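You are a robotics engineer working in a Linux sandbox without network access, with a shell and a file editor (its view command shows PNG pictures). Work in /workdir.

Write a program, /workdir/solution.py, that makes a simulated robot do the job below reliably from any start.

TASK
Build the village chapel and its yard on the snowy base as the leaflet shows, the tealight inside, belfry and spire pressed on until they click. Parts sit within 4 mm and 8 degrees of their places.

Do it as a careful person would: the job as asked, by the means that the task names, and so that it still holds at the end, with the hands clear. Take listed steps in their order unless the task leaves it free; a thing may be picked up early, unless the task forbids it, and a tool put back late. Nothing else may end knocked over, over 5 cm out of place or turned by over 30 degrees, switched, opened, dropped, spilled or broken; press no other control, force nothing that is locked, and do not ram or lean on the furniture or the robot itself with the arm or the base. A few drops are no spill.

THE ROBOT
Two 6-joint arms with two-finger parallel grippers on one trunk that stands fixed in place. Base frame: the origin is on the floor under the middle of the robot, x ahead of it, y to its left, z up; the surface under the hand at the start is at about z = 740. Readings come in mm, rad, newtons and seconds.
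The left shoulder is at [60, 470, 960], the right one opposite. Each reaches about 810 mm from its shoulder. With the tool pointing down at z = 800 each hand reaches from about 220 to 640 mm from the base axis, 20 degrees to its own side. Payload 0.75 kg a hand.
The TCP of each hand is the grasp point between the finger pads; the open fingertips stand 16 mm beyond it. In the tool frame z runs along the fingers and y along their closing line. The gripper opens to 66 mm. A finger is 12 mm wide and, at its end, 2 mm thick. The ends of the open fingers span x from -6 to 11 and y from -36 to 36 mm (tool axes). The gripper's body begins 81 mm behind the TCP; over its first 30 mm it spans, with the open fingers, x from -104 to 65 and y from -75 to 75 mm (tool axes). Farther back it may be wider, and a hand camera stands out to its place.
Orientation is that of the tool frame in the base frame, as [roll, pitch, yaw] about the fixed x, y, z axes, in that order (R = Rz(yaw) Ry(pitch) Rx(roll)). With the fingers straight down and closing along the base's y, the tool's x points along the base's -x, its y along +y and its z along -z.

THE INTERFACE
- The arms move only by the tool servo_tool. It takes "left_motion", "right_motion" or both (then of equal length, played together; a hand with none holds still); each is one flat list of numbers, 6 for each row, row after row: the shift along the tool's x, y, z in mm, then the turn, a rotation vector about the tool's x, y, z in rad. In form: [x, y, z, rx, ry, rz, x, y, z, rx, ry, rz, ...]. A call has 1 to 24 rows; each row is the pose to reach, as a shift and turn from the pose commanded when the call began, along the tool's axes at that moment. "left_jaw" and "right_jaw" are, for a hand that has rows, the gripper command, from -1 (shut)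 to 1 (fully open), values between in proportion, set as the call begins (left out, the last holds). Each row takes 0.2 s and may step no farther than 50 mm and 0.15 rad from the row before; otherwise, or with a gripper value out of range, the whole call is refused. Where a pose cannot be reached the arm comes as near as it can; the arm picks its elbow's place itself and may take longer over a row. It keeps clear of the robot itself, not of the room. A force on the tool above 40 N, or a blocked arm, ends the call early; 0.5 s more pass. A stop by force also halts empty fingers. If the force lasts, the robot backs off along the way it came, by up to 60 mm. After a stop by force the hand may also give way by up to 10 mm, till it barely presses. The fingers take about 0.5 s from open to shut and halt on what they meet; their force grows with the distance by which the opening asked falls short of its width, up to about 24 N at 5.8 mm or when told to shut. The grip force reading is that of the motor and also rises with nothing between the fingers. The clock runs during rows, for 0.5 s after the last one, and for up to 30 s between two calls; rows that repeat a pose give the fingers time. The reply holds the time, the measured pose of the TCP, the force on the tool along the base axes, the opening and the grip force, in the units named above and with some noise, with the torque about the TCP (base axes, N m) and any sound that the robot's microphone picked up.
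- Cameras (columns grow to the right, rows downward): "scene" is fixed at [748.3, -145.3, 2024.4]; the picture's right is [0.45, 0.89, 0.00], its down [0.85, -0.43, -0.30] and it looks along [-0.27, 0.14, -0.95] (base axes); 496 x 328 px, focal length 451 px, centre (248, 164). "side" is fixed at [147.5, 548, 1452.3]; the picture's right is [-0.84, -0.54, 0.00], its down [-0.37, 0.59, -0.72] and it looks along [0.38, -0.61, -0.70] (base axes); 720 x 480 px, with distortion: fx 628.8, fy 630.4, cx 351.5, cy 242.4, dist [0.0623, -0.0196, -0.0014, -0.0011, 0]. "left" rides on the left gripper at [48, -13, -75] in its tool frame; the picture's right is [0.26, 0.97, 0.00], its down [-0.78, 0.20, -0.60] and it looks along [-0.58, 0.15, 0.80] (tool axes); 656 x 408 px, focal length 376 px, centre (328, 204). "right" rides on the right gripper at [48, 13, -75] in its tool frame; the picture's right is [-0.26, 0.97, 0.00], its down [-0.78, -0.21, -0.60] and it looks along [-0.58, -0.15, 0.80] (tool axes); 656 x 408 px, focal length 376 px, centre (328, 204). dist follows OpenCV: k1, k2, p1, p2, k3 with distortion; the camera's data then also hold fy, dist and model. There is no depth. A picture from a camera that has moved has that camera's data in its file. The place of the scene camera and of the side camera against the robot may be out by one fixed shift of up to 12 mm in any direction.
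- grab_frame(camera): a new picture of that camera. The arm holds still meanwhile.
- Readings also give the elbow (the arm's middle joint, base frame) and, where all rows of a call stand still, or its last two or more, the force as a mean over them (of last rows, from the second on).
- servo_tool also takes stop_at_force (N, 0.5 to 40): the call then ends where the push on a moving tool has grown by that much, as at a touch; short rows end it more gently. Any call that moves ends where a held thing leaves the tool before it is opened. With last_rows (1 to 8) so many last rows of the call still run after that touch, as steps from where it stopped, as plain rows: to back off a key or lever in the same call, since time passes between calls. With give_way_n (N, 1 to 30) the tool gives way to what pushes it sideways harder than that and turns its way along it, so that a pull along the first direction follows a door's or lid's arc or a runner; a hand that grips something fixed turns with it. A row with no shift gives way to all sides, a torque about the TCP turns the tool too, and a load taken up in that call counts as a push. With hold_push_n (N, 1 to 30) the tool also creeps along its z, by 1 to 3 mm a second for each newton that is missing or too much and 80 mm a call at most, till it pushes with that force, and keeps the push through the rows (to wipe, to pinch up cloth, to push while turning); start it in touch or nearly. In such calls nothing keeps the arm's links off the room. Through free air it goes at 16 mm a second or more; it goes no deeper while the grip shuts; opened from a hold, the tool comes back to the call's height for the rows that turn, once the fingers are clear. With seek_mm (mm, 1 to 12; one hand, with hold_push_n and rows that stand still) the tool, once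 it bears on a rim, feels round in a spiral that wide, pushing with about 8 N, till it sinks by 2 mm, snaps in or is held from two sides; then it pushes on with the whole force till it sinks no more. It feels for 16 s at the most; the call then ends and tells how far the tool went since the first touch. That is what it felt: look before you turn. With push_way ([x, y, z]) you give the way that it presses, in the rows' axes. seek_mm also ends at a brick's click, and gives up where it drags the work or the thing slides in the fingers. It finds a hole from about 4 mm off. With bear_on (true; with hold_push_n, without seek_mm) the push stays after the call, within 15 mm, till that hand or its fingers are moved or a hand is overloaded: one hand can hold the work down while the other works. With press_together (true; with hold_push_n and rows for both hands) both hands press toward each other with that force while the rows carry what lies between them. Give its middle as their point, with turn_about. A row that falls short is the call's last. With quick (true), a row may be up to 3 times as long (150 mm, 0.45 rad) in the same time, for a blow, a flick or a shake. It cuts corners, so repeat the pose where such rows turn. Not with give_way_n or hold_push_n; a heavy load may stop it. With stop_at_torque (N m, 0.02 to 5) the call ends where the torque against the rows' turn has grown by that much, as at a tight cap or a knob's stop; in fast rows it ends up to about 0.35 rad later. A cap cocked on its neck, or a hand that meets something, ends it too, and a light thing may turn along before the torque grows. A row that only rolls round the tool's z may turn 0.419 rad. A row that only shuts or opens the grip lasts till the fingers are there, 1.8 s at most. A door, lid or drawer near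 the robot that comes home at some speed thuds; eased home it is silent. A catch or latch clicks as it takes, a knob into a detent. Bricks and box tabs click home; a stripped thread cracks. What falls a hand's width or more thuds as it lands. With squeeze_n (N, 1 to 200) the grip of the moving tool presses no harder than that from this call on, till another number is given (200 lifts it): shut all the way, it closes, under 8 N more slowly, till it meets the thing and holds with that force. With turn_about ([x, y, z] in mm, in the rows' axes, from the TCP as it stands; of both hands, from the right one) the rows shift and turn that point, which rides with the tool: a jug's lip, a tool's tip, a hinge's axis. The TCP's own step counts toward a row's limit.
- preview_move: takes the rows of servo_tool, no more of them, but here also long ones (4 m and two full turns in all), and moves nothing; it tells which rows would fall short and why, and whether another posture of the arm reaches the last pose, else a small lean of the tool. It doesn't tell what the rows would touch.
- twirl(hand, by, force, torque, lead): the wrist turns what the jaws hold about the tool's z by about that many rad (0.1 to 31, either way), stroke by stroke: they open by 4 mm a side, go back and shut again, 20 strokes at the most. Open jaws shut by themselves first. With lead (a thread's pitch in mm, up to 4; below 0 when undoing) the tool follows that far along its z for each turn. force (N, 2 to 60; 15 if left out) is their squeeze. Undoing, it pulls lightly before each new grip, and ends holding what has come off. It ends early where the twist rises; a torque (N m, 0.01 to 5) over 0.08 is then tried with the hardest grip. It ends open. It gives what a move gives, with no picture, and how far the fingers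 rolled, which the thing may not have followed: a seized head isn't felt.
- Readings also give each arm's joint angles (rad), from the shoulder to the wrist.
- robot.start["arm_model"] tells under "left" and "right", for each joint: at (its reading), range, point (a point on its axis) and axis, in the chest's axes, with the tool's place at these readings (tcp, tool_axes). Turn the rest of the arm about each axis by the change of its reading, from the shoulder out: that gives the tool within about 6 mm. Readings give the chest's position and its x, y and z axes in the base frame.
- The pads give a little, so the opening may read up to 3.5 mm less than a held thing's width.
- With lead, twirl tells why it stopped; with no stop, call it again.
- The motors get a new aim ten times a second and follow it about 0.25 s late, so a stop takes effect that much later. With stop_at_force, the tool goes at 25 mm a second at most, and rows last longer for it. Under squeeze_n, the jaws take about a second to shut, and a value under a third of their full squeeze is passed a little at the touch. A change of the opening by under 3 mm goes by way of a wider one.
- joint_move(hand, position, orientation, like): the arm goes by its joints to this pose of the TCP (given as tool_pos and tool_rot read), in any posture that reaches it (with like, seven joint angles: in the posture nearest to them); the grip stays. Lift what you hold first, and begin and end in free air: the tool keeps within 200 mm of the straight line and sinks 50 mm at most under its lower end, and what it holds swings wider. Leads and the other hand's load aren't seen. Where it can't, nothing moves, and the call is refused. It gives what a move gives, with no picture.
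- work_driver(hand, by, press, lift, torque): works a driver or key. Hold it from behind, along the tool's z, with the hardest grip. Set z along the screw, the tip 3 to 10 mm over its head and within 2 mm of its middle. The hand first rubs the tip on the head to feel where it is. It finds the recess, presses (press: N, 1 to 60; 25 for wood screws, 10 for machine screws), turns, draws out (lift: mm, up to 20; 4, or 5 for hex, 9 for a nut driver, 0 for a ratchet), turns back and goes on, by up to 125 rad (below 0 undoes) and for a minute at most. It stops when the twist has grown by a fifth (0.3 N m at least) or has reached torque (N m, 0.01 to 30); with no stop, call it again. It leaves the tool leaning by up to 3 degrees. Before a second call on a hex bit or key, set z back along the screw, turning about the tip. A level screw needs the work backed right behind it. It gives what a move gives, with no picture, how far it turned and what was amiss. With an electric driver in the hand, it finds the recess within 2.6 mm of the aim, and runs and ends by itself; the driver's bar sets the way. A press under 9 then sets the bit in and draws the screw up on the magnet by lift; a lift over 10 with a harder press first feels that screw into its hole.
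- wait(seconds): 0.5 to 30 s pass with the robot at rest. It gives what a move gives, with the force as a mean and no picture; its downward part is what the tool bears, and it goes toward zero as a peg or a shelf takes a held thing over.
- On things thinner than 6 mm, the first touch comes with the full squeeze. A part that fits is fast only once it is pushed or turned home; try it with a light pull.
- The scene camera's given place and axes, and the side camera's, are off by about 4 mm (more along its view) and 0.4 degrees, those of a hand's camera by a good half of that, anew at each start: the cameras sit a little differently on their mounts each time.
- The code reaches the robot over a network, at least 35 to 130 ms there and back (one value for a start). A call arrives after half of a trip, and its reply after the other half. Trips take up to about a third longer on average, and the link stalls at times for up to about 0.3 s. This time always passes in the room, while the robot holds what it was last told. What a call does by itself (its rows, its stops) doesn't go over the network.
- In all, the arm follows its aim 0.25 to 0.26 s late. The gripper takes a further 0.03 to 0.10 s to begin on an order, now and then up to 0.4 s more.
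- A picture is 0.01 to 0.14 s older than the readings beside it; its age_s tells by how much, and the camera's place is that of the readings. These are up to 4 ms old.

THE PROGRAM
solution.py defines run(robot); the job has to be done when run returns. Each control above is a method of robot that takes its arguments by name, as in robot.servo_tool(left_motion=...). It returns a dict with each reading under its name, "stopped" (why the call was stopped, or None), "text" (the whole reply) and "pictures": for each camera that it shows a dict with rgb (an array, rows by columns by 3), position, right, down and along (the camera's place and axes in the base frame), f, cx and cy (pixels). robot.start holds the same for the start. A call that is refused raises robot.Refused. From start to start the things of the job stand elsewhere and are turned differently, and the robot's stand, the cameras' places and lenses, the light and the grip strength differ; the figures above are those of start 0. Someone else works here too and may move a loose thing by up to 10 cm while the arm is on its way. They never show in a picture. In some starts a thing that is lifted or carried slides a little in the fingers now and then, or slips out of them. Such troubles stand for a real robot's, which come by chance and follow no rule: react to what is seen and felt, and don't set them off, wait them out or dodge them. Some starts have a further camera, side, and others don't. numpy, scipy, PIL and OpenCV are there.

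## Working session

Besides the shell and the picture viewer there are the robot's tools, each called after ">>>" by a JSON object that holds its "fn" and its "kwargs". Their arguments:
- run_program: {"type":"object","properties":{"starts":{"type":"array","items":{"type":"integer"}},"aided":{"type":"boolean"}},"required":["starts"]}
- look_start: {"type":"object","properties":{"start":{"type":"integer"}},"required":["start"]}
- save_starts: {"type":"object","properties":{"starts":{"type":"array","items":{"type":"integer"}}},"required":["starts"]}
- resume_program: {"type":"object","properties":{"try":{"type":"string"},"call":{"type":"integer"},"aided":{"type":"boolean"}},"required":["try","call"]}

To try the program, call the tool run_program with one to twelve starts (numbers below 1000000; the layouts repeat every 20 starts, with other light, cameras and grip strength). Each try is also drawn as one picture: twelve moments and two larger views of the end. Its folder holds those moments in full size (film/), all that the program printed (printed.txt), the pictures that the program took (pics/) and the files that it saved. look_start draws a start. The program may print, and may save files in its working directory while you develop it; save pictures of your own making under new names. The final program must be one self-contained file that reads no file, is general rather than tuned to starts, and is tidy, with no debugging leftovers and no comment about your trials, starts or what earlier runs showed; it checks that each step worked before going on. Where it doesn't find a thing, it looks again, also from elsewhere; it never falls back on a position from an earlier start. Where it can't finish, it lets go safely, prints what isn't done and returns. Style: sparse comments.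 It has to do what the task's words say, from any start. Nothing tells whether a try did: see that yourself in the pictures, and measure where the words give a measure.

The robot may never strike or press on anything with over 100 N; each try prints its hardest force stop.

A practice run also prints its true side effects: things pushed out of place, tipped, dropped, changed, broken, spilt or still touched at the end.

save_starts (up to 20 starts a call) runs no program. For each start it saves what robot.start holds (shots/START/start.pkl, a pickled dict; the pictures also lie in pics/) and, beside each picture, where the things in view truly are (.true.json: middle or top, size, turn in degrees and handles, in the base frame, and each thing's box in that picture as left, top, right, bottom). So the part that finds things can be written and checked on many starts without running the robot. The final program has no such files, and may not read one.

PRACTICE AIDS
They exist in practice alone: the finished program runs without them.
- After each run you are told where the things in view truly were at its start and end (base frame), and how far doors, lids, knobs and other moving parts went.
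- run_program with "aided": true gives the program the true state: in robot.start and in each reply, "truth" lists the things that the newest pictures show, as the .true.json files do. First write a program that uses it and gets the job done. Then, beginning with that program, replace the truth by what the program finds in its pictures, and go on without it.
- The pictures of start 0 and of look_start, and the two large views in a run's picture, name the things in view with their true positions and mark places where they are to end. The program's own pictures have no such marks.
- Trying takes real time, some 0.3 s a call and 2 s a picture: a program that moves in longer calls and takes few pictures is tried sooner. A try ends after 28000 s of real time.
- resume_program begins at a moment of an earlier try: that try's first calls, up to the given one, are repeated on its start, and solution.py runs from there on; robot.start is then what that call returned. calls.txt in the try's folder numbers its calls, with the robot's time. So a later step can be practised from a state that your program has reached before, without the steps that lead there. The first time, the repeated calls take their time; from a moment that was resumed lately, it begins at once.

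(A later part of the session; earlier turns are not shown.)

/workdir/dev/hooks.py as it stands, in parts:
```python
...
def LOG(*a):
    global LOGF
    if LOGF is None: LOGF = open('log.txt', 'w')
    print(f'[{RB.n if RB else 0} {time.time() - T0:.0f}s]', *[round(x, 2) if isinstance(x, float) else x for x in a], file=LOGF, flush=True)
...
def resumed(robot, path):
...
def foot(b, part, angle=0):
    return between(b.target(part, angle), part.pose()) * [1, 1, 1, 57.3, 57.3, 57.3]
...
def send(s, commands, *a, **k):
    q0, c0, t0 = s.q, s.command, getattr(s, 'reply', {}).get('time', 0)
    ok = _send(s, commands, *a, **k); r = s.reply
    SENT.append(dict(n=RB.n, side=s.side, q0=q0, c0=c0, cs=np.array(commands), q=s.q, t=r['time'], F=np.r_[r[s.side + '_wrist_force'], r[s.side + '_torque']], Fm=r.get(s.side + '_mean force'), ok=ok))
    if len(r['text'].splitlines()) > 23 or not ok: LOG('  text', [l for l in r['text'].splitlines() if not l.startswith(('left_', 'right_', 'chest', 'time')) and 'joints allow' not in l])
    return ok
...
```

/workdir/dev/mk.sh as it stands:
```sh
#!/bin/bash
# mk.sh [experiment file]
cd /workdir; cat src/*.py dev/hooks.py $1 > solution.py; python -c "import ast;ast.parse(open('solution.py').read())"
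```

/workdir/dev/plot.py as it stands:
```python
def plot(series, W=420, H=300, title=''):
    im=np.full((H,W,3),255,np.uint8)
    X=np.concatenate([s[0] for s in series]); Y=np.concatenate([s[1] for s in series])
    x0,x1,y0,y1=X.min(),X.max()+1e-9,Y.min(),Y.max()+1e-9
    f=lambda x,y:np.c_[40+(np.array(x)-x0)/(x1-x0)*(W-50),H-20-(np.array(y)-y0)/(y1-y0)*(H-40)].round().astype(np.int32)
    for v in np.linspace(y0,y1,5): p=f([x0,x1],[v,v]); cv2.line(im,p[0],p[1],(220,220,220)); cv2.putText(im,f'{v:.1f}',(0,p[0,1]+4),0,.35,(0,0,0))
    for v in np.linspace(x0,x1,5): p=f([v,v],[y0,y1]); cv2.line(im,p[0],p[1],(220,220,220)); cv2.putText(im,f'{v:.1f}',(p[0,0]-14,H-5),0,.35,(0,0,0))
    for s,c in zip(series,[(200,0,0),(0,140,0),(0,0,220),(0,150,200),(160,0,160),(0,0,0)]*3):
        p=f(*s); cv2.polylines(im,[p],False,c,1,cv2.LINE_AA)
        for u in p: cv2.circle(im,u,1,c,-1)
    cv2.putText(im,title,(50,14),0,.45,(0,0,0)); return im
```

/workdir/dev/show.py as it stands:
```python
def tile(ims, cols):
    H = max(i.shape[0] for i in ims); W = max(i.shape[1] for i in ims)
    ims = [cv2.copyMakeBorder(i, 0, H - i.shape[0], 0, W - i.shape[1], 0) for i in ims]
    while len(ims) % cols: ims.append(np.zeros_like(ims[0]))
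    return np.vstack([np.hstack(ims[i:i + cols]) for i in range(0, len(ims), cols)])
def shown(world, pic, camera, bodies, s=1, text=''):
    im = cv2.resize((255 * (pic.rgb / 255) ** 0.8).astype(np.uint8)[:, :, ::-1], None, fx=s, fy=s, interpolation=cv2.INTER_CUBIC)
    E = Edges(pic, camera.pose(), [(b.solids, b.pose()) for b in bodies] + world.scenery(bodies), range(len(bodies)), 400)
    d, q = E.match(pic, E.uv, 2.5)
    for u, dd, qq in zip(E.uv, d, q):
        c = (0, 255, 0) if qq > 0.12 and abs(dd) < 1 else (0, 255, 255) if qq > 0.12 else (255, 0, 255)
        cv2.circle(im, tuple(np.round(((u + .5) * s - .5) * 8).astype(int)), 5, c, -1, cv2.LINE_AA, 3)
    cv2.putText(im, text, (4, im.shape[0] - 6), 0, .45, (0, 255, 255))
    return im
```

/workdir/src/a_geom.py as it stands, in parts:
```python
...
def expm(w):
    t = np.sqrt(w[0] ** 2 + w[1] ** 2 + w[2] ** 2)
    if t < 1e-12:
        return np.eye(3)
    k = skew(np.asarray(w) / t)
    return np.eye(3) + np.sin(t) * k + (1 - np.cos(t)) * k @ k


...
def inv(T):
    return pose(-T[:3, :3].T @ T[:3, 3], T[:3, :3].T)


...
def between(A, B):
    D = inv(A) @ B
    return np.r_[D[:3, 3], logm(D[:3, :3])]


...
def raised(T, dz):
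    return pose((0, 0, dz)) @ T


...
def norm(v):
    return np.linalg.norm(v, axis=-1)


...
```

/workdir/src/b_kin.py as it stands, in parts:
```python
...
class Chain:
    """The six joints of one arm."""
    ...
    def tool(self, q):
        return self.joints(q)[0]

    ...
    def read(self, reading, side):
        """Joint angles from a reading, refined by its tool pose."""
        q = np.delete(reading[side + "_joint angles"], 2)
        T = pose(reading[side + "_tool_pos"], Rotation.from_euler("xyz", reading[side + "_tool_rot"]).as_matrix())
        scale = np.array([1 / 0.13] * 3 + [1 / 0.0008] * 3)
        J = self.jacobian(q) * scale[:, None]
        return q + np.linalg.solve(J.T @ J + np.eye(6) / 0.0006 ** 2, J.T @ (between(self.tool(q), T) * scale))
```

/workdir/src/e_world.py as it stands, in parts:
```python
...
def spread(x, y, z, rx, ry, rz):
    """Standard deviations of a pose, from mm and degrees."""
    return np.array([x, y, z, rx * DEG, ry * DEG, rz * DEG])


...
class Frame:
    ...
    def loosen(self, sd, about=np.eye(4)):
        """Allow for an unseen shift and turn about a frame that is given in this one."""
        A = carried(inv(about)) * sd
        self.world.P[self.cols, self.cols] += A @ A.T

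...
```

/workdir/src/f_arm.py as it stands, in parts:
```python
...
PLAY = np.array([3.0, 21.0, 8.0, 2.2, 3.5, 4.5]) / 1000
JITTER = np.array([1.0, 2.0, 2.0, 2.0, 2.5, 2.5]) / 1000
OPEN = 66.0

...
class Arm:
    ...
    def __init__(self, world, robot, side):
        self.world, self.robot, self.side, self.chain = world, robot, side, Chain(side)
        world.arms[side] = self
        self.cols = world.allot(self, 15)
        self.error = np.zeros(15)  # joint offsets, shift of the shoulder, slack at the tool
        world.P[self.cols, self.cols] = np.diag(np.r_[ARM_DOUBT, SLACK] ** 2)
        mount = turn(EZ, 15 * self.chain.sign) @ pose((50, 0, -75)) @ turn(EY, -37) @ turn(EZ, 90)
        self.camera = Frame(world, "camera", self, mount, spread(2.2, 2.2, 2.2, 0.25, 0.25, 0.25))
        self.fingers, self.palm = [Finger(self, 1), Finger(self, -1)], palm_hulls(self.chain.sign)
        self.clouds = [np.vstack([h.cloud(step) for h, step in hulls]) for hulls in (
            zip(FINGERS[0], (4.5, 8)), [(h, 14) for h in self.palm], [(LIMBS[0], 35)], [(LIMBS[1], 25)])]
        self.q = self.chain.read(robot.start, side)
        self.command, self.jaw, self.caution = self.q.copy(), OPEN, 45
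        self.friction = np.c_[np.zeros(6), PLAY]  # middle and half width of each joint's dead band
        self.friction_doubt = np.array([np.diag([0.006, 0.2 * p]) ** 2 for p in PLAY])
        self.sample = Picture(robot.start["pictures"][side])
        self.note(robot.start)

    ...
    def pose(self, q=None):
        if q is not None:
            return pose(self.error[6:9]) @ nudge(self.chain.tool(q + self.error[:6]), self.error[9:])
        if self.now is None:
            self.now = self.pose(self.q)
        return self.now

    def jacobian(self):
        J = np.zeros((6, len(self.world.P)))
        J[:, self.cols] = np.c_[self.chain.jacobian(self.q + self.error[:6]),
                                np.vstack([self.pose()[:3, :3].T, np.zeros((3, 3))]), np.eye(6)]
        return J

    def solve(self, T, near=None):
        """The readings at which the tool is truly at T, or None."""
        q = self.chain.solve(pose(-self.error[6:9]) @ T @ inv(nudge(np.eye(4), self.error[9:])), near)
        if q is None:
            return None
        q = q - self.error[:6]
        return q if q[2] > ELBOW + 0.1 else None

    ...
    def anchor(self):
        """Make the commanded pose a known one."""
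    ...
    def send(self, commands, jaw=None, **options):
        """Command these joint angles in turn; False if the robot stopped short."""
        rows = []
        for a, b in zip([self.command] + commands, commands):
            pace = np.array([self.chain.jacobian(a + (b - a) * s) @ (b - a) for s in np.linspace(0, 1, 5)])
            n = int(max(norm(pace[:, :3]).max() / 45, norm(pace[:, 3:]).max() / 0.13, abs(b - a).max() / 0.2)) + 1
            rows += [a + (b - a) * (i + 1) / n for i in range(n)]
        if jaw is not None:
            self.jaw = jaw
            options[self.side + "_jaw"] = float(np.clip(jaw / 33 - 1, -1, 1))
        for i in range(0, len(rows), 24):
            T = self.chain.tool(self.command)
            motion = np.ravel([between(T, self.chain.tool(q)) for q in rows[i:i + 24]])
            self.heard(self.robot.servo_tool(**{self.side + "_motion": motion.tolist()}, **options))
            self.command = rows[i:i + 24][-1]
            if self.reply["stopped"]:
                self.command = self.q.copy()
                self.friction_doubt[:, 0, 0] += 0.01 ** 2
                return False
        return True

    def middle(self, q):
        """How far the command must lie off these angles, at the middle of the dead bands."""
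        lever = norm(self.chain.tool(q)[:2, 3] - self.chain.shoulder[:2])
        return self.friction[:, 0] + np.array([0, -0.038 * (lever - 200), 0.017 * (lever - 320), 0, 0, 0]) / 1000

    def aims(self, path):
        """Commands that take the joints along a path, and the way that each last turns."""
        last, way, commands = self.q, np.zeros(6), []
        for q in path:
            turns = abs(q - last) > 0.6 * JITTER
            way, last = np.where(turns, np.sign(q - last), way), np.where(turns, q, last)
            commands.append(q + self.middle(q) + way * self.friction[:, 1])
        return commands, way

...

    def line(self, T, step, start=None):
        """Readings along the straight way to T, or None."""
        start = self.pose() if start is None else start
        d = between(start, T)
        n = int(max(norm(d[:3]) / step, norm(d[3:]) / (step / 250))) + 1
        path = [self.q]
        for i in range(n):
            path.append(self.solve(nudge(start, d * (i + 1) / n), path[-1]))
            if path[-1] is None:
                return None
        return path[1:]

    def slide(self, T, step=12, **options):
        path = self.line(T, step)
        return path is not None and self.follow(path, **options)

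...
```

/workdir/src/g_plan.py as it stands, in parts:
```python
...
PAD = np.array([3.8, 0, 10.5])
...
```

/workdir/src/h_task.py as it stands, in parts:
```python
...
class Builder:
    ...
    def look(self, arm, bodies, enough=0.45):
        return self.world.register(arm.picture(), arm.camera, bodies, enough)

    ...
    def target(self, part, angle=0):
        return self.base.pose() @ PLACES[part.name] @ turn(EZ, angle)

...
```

View /workdir/view/p.png

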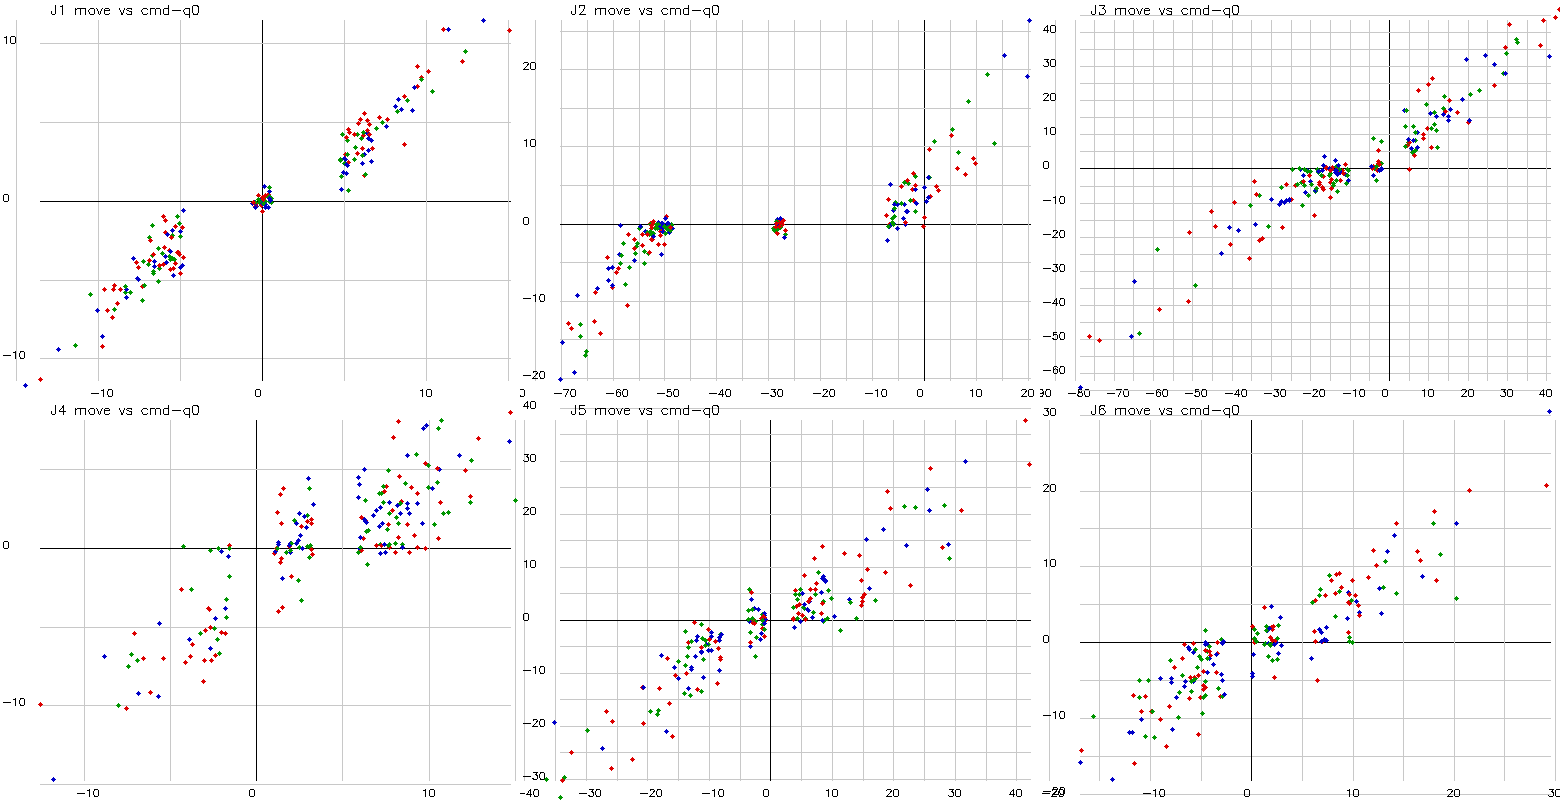

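```bash
cd /workdir; cat > /tmp/b.py <<'EOF'
exec(open('dev/env.py').read())
from scipy.optimize import least_squares
S=[s for s in pickle.load(open('runs/014_start1/sent.pkl','rb')) if 'goal' in s]
q0,q,g,c0=(np.array([s[k] for s in S]) for k in('q0','q','goal','c0')); c=np.array([s['cs'][-1] for s in S]); n=np.array([len(s['cs']) for s in S])
F=np.array([s['F'] for s in S]); K=Chain('left')
mv=(q-q0)*1000; x=(c-q)*1000; R=np.full(mv.shape,np.nan)
for j in range(6):
    up,dn=mv[:,j]>1.5,mv[:,j]<-1.5
    R[up,j]=x[up,j]-x[up,j].mean(); R[dn,j]=x[dn,j]-x[dn,j].mean()
    print(j+1,'mid %.1f band %.1f sd %.1f %.1f'%((x[up,j].mean()+x[dn,j].mean())/2,(x[up,j].mean()-x[dn,j].mean())/2,x[up,j].std(),x[dn,j].std()), 'auto',[round(np.nanmean(R[k:,j]*R[:-k,j])/np.nanvar(R[:,j]),2) for k in (1,2,3,5,10)])
C=np.array([[np.nanmean(R[:,i]*R[:,j]) for i in range(6)] for j in range(6)]); s=np.sqrt(np.diag(C)); print(C/s/s[:,None])
J=K.jacobian(q.mean(0)); T=K.tool(q.mean(0)); Jw=np.vstack([T[:3,:3]@J[:3],T[:3,:3]@J[3:]]); Ct=Jw@C@Jw.T; print('task sd', np.sqrt(np.abs(np.diag(Ct)))*[1e-3,1e-3,1e-3,1,1,1])
Ji=np.linalg.inv(J); Cm=Ji@np.diag(np.r_[[.45]*3,[.003]*3]**2)@Ji.T*1e6; s=np.sqrt(np.diag(Cm)); print(s); print(Cm/s/s[:,None])
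D=(c-c0)*1000
for j in range(6):
    k=~np.isnan(R[:,j]); A=np.c_[D,np.ones(len(D))][k]; w=np.linalg.lstsq(A,R[k,j],rcond=None)[0]; print(j+1,w,R[k,j].std().round(2),(R[k,j]-A@w).std().round(2))
ims=[plot([(np.flatnonzero(~np.isnan(R[:,j])),R[~np.isnan(R[:,j]),j])],W=780,H=220,title=f'J{j+1}') for j in range(6)]
cv2.imwrite('view/p.png',tile(ims,2))
EOF
python /tmp/b.py
```

```text
1 mid -0.1 band 2.5 sd 1.0 1.0 auto [np.float64(0.18), np.float64(0.09), np.float64(0.23), np.float64(0.12), np.float64(-0.05)]
2 mid -27.8 band 22.6 sd 3.3 7.9 auto [np.float64(-0.02), np.float64(0.17), np.float64(-0.14), np.float64(-0.17), np.float64(-0.08)]
3 mid -10.2 band 6.4 sd 5.7 7.3 auto [np.float64(0.25), np.float64(0.08), np.float64(0.03), np.float64(-0.1), np.float64(-0.03)]
4 mid 3.2 band 1.0 sd 2.8 2.1 auto [np.float64(0.3), np.float64(0.04), np.float64(0.15), np.float64(-0.05), np.float64(0.31)]
5 mid -0.2 band 3.4 sd 5.9 4.6 auto [np.float64(0.15), np.float64(-0.11), np.float64(0.08), np.float64(-0.06), np.float64(-0.04)]
6 mid 1.5 band 1.1 sd 3.6 3.4 auto [np.float64(0.15), np.float64(0.12), np.float64(0.04), np.float64(0.09), np.float64(0.07)]
[[ 1.   -0.03  0.1  -0.51 -0.17  0.48]
 [-0.03  1.   -0.55 -0.25  0.47  0.15]
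 [ 0.1  -0.55  1.    0.33 -0.94 -0.42]
 [-0.51 -0.25  0.33  1.   -0.27 -0.71]
 [-0.17  0.47 -0.94 -0.27  1.    0.36]
 [ 0.48  0.15 -0.42 -0.71  0.36  1.  ]]
task sd [0.55 0.53 3.2  4.05 3.9  2.33]
[1.28 3.58 7.32 4.03 6.31 4.63]
[[ 1.   -0.12  0.04 -0.77 -0.14  0.58]
 [-0.12  1.   -0.97 -0.18  0.88  0.3 ]
 [ 0.04 -0.97  1.    0.29 -0.94 -0.39]
 [-0.77 -0.18  0.29  1.   -0.23 -0.72]
 [-0.14  0.88 -0.94 -0.23  1.    0.33]
 [ 0.58  0.3  -0.39 -0.72  0.33  1.  ]]
1 [-0.    0.   -0.   -0.08 -0.02 -0.03 -0.  ] 1.04 1.02
2 [ 0.13  0.04 -0.03 -0.05  0.02 -0.14 -0.21] 6.08 5.83
3 [ 0.04 -0.04 -0.04  0.39 -0.08  0.11 -0.13] 6.6 6.18
4 [0.03 0.   0.03 0.29 0.06 0.08 0.02] 2.57 2.43
5 [ 0.01  0.05  0.05 -0.33  0.13 -0.18  0.07] 5.29 4.85
6 [-0.07  0.02 -0.03 -0.08 -0.09  0.11 -0.03] 3.46 3.23
```

View /workdir/view/p.png

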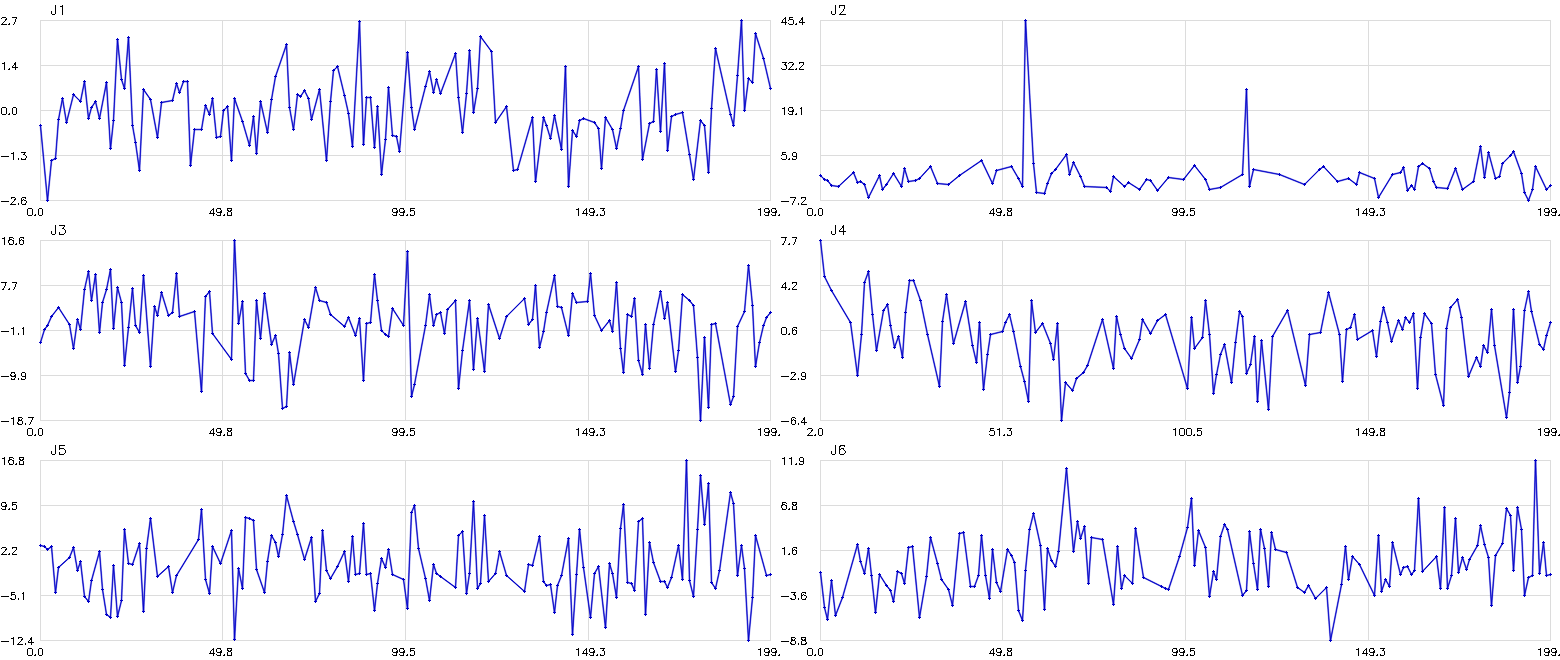

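```bash
cd /workdir; cat > dev/x1.py <<'EOF'
def dev(robot):
    b = resumed(robot, '011_start1/st_hover.pkl'); w = b.world
    part = w['door gable']; arm = b.left
    T = lambda dz, x=0, y=0: b.target(part) @ pose((x, y, dz)) @ inv(part.T)
    arm.slide(T(45)); arm.friction[:, 0] = 0; arm.anchor()
    c = arm.command.copy(); d = np.array([10, 20, -25, 20, 20, 20]) / 1000
    far = c - 3.2 * d
    for name in ('one', 'taper', 'calls', 'slow', 'tiny'):
        Q = []
        for k in range(14 if name != 'tiny' else 6):
            arm.send([far, far])
            if name == 'one': arm.send([c, c])
            if name == 'taper': arm.send([c - d * 0.6 ** i for i in range(12)] + [c])
            if name == 'slow': arm.send([c, c], stop_at_force=35)
            if name == 'calls':
                for i in (1, 2, 3, 4, 5, 7): arm.send([c - d * 0.5 ** i])
            if name == 'tiny':
                arm.send([c - d * 0.4])
                for i in range(24): arm.send([c - d * 0.4 * (23 - i) / 24])
            Q.append(arm.q)
        X = np.array([between(arm.chain.tool(Q[0]), arm.chain.tool(q)) for q in Q])
        print(name, X.std(0, ddof=1) * [1, 1, 1, 1e3, 1e3, 1e3], 'q', np.std(Q, 0, ddof=1) * 1000, (np.mean(Q, 0) - c) * 1000)
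EOF
dev/mk.sh dev/x1.py
```

```text
(no output)
```

>>> {"fn": "resume_program", "kwargs": {"try": "011_start1", "call": 86}}

```text
start 1: the program ran to its end; ended at 466 s after 340 calls; force stops 0; side effects: ch front is still touched; picture: runs/015_start1/film.png
truly, at the start (base frame, mm): snowy base middle [502.0, -30.0, 750.0], turned -84.0 degrees; battery tealight middle [329.0, -262.0, 761.0], turned -78.0 degrees; door gable middle [531.0, 197.0, 804.0], turned -86.0 degrees; window gable middle [570.0, 200.0, 804.0], turned -86.0 degrees; chapel wall middle [453.0, 193.0, 778.0], turned -86.0 degrees; chapel wall middle [492.0, 195.0, 778.0], turned -86.0 degrees; snowy roof middle [592.0, -250.0, 784.0], turned -90.0 degrees; picket fence middle [297.0, 183.0, 766.0], turned -86.0 degrees; picket fence middle [336.0, 185.0, 766.0], turned -86.0 degrees; picket fence middle [375.0, 188.0, 766.0], turned -86.0 degrees; picket fence middle [414.0, 190.0, 766.0], turned -86.0 degrees; snowman middle [330.0, 68.0, 776.0], turned -90.0 degrees; brush tree middle [331.0, 8.0, 781.0], turned -90.0 degrees; brush tree middle [331.0, -52.0, 781.0], turned -90.0 degrees; street lantern middle [331.0, -112.0, 790.0], turned -90.0 degrees; tall brush tree middle [331.0, -172.0, 796.0], turned -90.0 degrees
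truly, at the end (base frame, mm): snowy base middle [503.0, -30.0, 750.0], turned -85.0 degrees; battery tealight middle [527.0, -8.0, 770.0], turned 169.0 degrees; door gable middle [493.0, -15.0, 848.0], turned -85.0 degrees; window gable middle [570.0, 200.0, 804.0], turned -86.0 degrees; chapel wall middle [453.0, 193.0, 778.0], turned -86.0 degrees; chapel wall middle [492.0, 195.0, 778.0], turned -86.0 degrees; snowy roof middle [592.0, -250.0, 784.0], turned -90.0 degrees; picket fence middle [297.0, 183.0, 766.0], turned -86.0 degrees; picket fence middle [336.0, 185.0, 766.0], turned -86.0 degrees; picket fence middle [375.0, 188.0, 766.0], turned -86.0 degrees; picket fence middle [414.0, 190.0, 766.0], turned -86.0 degrees; snowman middle [330.0, 68.0, 776.0], turned -90.0 degrees; brush tree middle [331.0, 8.0, 781.0], turned -90.0 degrees; brush tree middle [331.0, -52.0, 781.0], turned -90.0 degrees; street lantern middle [331.0, -112.0, 790.0], turned -90.0 degrees; tall brush tree middle [331.0, -172.0, 796.0], turned -90.0 degrees
one [0.52 0.65 0.7  1.71 2.27 2.02] q [ 1.29  4.39 10.24  3.27  7.12  4.59] [-1.76  7.18 14.68 -7.05 -3.6  -3.21]
taper [0.61 0.58 0.31 3.19 3.34 2.5 ] q [0.85 2.51 4.65 4.05 4.82 2.27] [-1.83 10.79  5.57 -5.39  1.87 -3.57]
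calls [0.43 0.28 0.48 1.55 2.33 2.36] q [0.71 3.63 6.71 1.9  5.21 4.13] [-2.76 11.04  6.06 -5.81  0.38 -5.44]
slow [0.51 0.58 0.67 1.86 1.9  2.02] q [0.89 3.71 6.63 1.77 4.47 2.45] [-3.15 10.68  7.83 -5.23  0.01 -8.3 ]
tiny [1.53 1.3  0.5  3.07 3.63 1.82] q [ 0.68 14.64 32.46  3.42 20.63  7.97] [ -3.83  37.8  -49.79  -9.9   33.17   4.93]
```

```bash
cd /workdir; cut -c1-200 runs/015_start1/log.txt | head; cat > /tmp/b.py <<'EOF'
exec(open('dev/env.py').read())
S=pickle.load(open('runs/015_start1/sent.pkl','rb'))
q=np.array([s['q'] for s in S]); c=np.array([s['cs'][-1] for s in S]); F=np.array([s['F'] for s in S]); n=np.arange(len(S))
ims=[plot([(n[150:],(c[150:,j]-c[-1,j])*1000),(n[150:],(q[150:,j]-c[-1,j])*1000)],W=780,H=220,title=f'J{j+1}') for j in range(6)]
ims+=[plot([(n[150:],F[150:,j]) for j in range(3)],W=780,H=220,title='F')]
cv2.imwrite('view/p.png',tile(ims,2))
EOF
python /tmp/b.py
```

```text
[87 1s]   move left True at [486.2  -8.3 899.4] miss [-0.38 -0.09 -6.63] dq [ 2.  7.  6. -4. -8. -1.] F [ 2.1 -1.6 -3. ] gap 3.8
[426 229s] saved end
```

View /workdir/view/p.png

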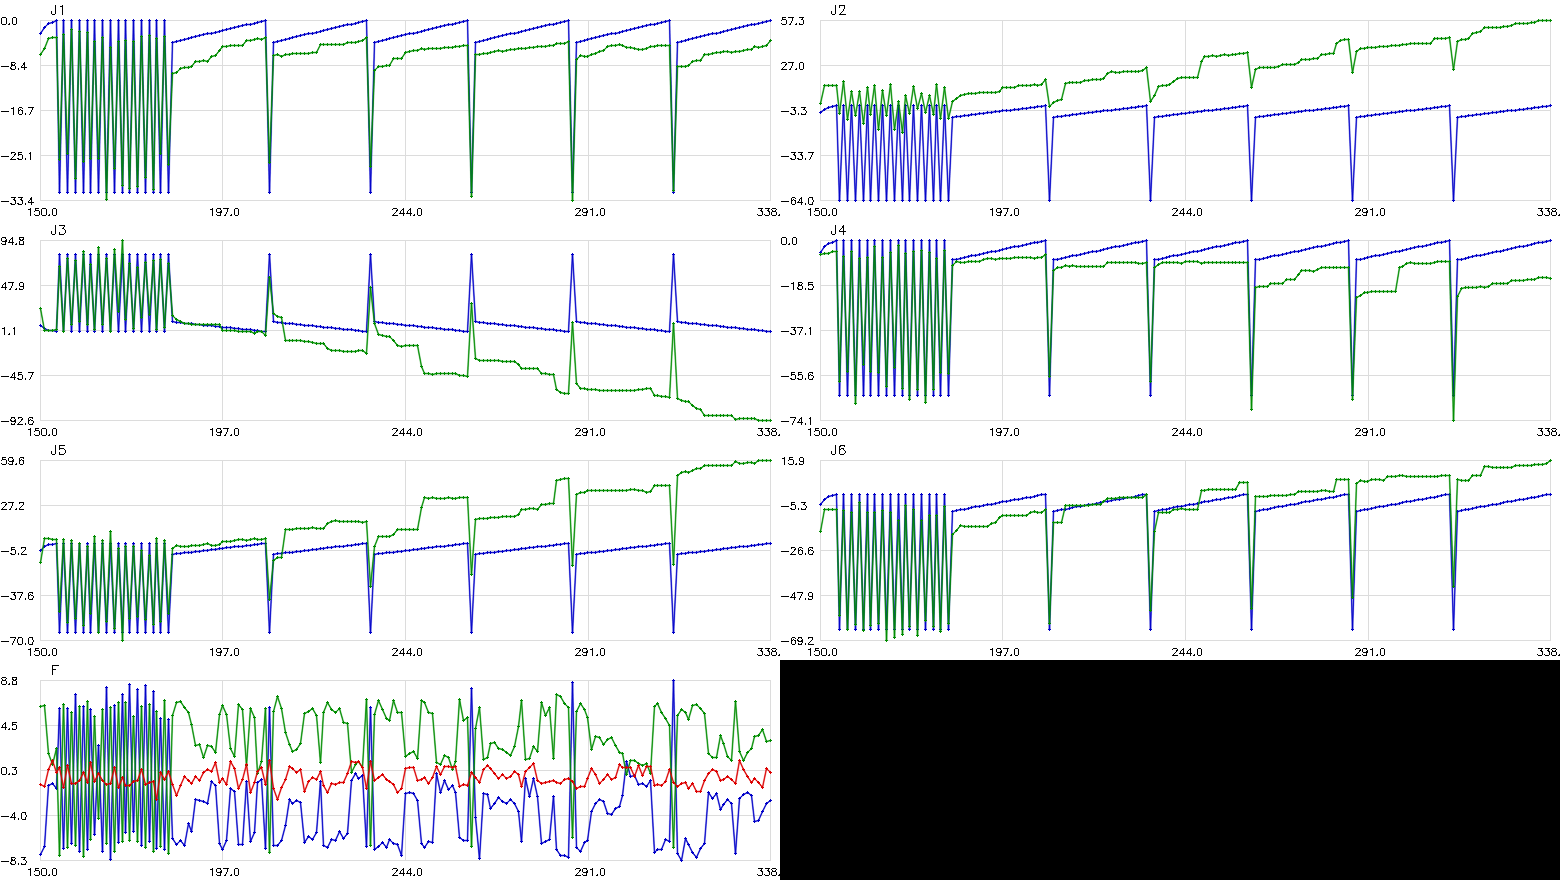

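```bash
cd /workdir; python - <<'EOF'
p='src/f_arm.py'; s=open(p).read()
s=s.replace('''JITTER = np.array([1.0, 2.0, 2.0, 2.0, 2.5, 2.5]) / 1000
''','''JITTER = spread(0.45, 0.45, 0.45, 0.16, 0.16, 0.16)
''')
s=s.replace('''        self.friction = np.c_[np.zeros(6), PLAY]  # middle and half width of each joint's dead band
        self.friction_doubt = np.array([np.diag([0.006, 0.2 * p]) ** 2 for p in PLAY])
''','''        self.friction = np.r_[np.zeros(6), PLAY]  # middles and half widths of the joints' dead bands
        self.friction_doubt = np.diag(np.r_[0.002, 0.008, 0.008, 0.002, 0.003, 0.002, 0.2 * PLAY] ** 2)
''')
s=s.replace('''                self.friction_doubt[:, 0, 0] += 0.01 ** 2
''','''                self.friction_doubt[:6, :6] += np.eye(6) * 0.01 ** 2
''')
s=s.replace("return self.friction[:, 0] + np.array","return self.friction[:6] + np.array")
a=s.index("    def aims(self"); b=s.index("    def line(self")
s=s[:a]+'''    def jitter(self):
        """Covariance of the scatter in the motors' aims."""
        A = np.linalg.pinv(self.chain.jacobian(self.q)) * JITTER
        return A @ A.T + np.eye(6) * 0.0007 ** 2

    def aims(self, path):
        """Commands that take the joints along a path, and how far each turns in its last direction."""
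        least, last, run, commands = 0.4 * np.sqrt(np.diag(self.jitter())), self.q, np.zeros(6), []
        for q in path:
            turns = abs(q - last) > least
            run = np.where(turns, q - last + run * (run * (q - last) > 0), run)
            last = np.where(turns, q, last)
            commands.append(q + self.middle(q) + np.sign(run) * self.friction[6:])
        return commands, run

    def follow(self, path, free=True, **options):
        before, (commands, run) = self.q, self.aims(path)
        if not self.send(commands + commands[-1:], **options):
            return False
        moved = min(norm(self.q - before), 0.6)
        self.friction_doubt[:6, :6] += np.diag((0.0002 + moved * np.array([2, 14, 12, 3, 4, 3]) / 1000) ** 2)
        self.friction_doubt[:6, :6] += 0.02 * self.jitter()
        k = np.flatnonzero(abs(run) > 1.3 * np.sqrt(np.diag(self.jitter())))
        if free and len(k):
            H, P = np.c_[np.eye(6), np.diag(np.sign(run))][k], self.friction_doubt
            gain = P @ H.T @ np.linalg.inv(H @ P @ H.T + self.jitter()[np.ix_(k, k)])
            self.friction = self.friction + gain @ (path[-1] - self.q)[k]
            self.friction[6:] = np.clip(self.friction[6:], 0.3 * PLAY, 1.8 * PLAY)
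            self.friction_doubt = P - gain @ H @ P
        return True

'''+s[b:]
open(p,'w').write(s)
EOF
cat > dev/x1.py <<'EOF'
def dev(robot):
    b = resumed(robot, '011_start1/st_hover.pkl'); w = b.world
    for a in b.arms:
        a.friction = np.r_[np.zeros(6), PLAY]; a.friction_doubt = np.diag(np.r_[0.002, 0.008, 0.008, 0.002, 0.003, 0.002, 0.2 * PLAY] ** 2)
    part = w['door gable']; arm = b.left
    T = lambda dz, off=np.zeros(3): pose(off) @ raised(b.target(part), dz) @ inv(part.T)
    Q = lambda *a: arm.solve(T(*a), arm.q)
    arm.anchor(); arm.slide(T(40)); arm.slide(T(25))
    out = np.r_[arm.pose()[:2, 3] - arm.chain.shoulder[:2], 0]; out /= norm(out)
    L = 8.6
    def see():
        part.loosen(spread(.2,.2,.2,.5,.5,.2), inv(part.T) @ pose(PAD)); b.base.loosen(spread(.3,.3,0,0,0,.1))
        b.look(b.right, [part, b.base])
    for name, way in (('vert', 0 * out), ('radial', out), ('diag', expm((0, 0, .7)) @ out * 1.2)):
        res = []
        for k in range(16):
            arm.follow([Q(L + 7, -3.5 * way)] * 2 + [Q(L + 2.5, -1.3 * way)])
            if k % 4 == 0: see()
            h = foot(b, part)
            arm.follow([Q(L, 0 * way), Q(L - 2.5, 0.7 * way)], free=False)
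            f = foot(b, part); res.append(f[2] < L - .6)
            LOG('###', name, h[:3] - np.r_[(b.base.pose()[:3, :3].T @ (-1.3 * way))[:2], L + 2.5], f[:3], arm.force[2], 'IN' * bool(res[-1]))
        print(name, np.mean(res))
    print(arm.friction * 1000)
EOF
dev/mk.sh dev/x1.py
```

```text
(no output)
```

>>> {"fn": "resume_program", "kwargs": {"try": "011_start1", "call": 86}}

```text
start 1: the program ran to its end; ended at 258 s after 111 calls; force stops 0; side effects: ch front is still touched; picture: runs/016_start1/film.png
truly, at the start (base frame, mm): snowy base middle [502.0, -30.0, 750.0], turned -84.0 degrees; battery tealight middle [329.0, -262.0, 761.0], turned -78.0 degrees; door gable middle [531.0, 197.0, 804.0], turned -86.0 degrees; window gable middle [570.0, 200.0, 804.0], turned -86.0 degrees; chapel wall middle [453.0, 193.0, 778.0], turned -86.0 degrees; chapel wall middle [492.0, 195.0, 778.0], turned -86.0 degrees; snowy roof middle [592.0, -250.0, 784.0], turned -90.0 degrees; picket fence middle [297.0, 183.0, 766.0], turned -86.0 degrees; picket fence middle [336.0, 185.0, 766.0], turned -86.0 degrees; picket fence middle [375.0, 188.0, 766.0], turned -86.0 degrees; picket fence middle [414.0, 190.0, 766.0], turned -86.0 degrees; snowman middle [330.0, 68.0, 776.0], turned -90.0 degrees; brush tree middle [331.0, 8.0, 781.0], turned -90.0 degrees; brush tree middle [331.0, -52.0, 781.0], turned -90.0 degrees; street lantern middle [331.0, -112.0, 790.0], turned -90.0 degrees; tall brush tree middle [331.0, -172.0, 796.0], turned -90.0 degrees
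truly, at the end (base frame, mm): snowy base middle [502.0, -30.0, 750.0], turned -84.0 degrees; battery tealight middle [524.0, -7.0, 770.0], turned 168.0 degrees; door gable middle [491.0, -14.0, 818.0], turned -84.0 degrees; window gable middle [570.0, 200.0, 804.0], turned -86.0 degrees; chapel wall middle [453.0, 193.0, 778.0], turned -86.0 degrees; chapel wall middle [492.0, 195.0, 778.0], turned -86.0 degrees; snowy roof middle [592.0, -250.0, 784.0], turned -90.0 degrees; picket fence middle [297.0, 183.0, 766.0], turned -86.0 degrees; picket fence middle [336.0, 185.0, 766.0], turned -86.0 degrees; picket fence middle [375.0, 188.0, 766.0], turned -86.0 degrees; picket fence middle [414.0, 190.0, 766.0], turned -86.0 degrees; snowman middle [330.0, 68.0, 776.0], turned -90.0 degrees; brush tree middle [331.0, 8.0, 781.0], turned -90.0 degrees; brush tree middle [331.0, -52.0, 781.0], turned -90.0 degrees; street lantern middle [331.0, -112.0, 790.0], turned -90.0 degrees; tall brush tree middle [331.0, -172.0, 796.0], turned -90.0 degrees
vert 0.9375
radial 0.3125
diag 0.625
[ -0.39 -16.88  -8.07   4.06  -1.     1.32   2.96  23.54   7.38   2.08   3.38   4.3 ]
```

```bash
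cd /workdir; R=$(ls runs | tail -1); grep "###" runs/$R/log.txt | cut -c1-120
```

```text
[92 4s] ### vert [-0.47 -0.69 -1.67] [-1.03 -1.2  -0.99] 1.6 IN
[94 6s] ### vert [-0.56  1.37 -0.15] [1.97 1.9  9.13] 3.4 
[96 8s] ### vert [-1.7  -0.83 -1.98] [-0.33 -0.19  6.76] 1.7 IN
[98 9s] ### vert [-0.37  0.04  0.12] [ 0.08 -0.63  6.  ] 1.5 IN
[101 12s] ### vert [-1.88  1.15 -0.01] [-0.75 -0.13  3.98] 1.5 IN
[103 14s] ### vert [-0.27  0.53  0.91] [0.17 0.19 6.93] 2.0 IN
[105 15s] ### vert [ 0.5   0.42 -0.17] [-0.14 -0.07  6.56] 1.7 IN
[107 17s] ### vert [-1.56 -0.15  0.31] [-0.48 -0.5   6.2 ] 0.9 IN
[110 20s] ### vert [-1.25 -0.51 -1.53] [-0.35 -0.56  6.82] 3.2 IN
[112 21s] ### vert [ 0.16 -1.57  0.55] [0.32 0.39 7.47] 3.5 IN
[114 23s] ### vert [ 0.25 -1.95  0.24] [-1.02  0.03  4.67] 1.5 IN
[116 25s] ### vert [-0.02 -0.59  1.63] [-0.93 -0.27  4.73] 0.8 IN
[119 27s] ### vert [-0.75  0.28 -0.43] [-0.76 -0.19  5.54] 2.3 IN
[121 29s] ### vert [-0.6  -0.65 -0.15] [-0.13  0.14  6.93] 3.2 IN
[123 31s] ### vert [-0.76  0.26 -0.75] [-0.97 -0.74  5.47] 0.0 IN
[125 32s] ### vert [-0.33  0.28 -0.71] [-1.07 -1.13  2.88] 0.2 IN
[128 35s] ### radial [-0.26  0.49 -0.99] [2.89 2.43 9.16] 1.8 
[130 37s] ### radial [-0.62  1.08  1.01] [1.85 0.63 8.73] 1.0 
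[132 39s] ### radial [0.41 1.98 0.72] [1.65 0.48 8.51] 2.1 
[134 41s] ### radial [-0.01  0.15  0.51] [2.08 2.85 9.04] 1.1 
[137 43s] ### radial [ 0.37 -1.12  0.25] [2.79 1.81 8.46] 1.8 
[139 45s] ### radial [-1.57 -1.47 -1.51] [0.25 0.39 4.66] 0.7 IN
[141 47s] ### radial [-1.15 -1.51 -0.58] [1.72 0.95 8.29] 1.1 
[143 48s] ### radial [-0.69 -0.14  0.51] [-1.11  0.4   4.06] 0.1 IN
[146 51s] ### radial [-0.47 -0.94 -1.26] [1.36 2.05 8.59] 2.7 
[148 53s] ### radial [ 1.14  1.98 -0.56] [3.24 0.35 8.57] 1.6 
[150 55s] ### radial [-0.47 -0.08 -1.12] [0.72 0.25 7.34] 1.7 IN
[152 57s] ### radial [0.05 1.67 2.29] [2.76 2.33 8.96] 1.3 
[155 59s] ### radial [0.02 0.81 0.62] [2.53 0.41 8.55] 1.7 
[157 61s] ### radial [-0.05  0.24 -0.97] [0.13 0.17 5.59] 0.4 IN
[159 63s] ### radial [-0.56 -1.45 -1.43] [0.79 2.43 8.18] 0.8 
[161 65s] ### radial [ 1.13 -1.67  0.12] [0.03 1.18 6.49] 2.1 IN
[164 68s] ### diag [1.48 2.27 0.15] [1.82 2.49 8.91] 1.4 
[166 69s] ### diag [0.63 0.79 1.05] [0.21 1.23 7.46] 1.8 IN
[168 72s] ### diag [0.71 2.26 0.03] [0.41 2.13 8.76] 2.2 
[170 73s] ### diag [-1.22 -0.85 -0.08] [-0.44 -0.09  4.78] -0.1 IN
[173 76s] ### diag [-1.39 -0.37 -1.49] [0.6  1.58 7.99] 1.8 IN
[175 78s] ### diag [0.02 2.36 0.4 ] [1.4  3.36 8.82] 1.6 
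[177 80s] ### diag [-0.83  0.   -0.43] [0.2  1.62 7.62] 0.7 IN
[179 82s] ### diag [ 0.36  1.58 -0.31] [0.51 1.14 8.41] 1.5 
[182 85s] ### diag [-0.3  -0.89 -0.42] [0.71 1.44 7.38] 2.4 IN
[184 86s] ### diag [ 0.3   1.02 -0.24] [0.46 1.09 8.76] 1.6 
[186 88s] ### diag [0.47 0.19 0.15] [0.34 1.3  7.22] 1.2 IN
[188 90s] ### diag [-0.41 -0.05  0.05] [0.43 1.16 7.53] 1.5 IN
[191 93s] ### diag [-1.58 -0.19  0.01] [-0.67 -0.32  5.92] 0.3 IN
[193 95s] ### diag [-0.28 -0.64  0.02] [-0.08  0.84  7.48] 0.1 IN
[195 96s] ### diag [-0.59  0.3   0.59] [-0.17  1.21  6.67] 1.8 IN
[197 98s] ### diag [ 1.26  1.88 -0.29] [2.3  2.65 9.32] 2.1 
```

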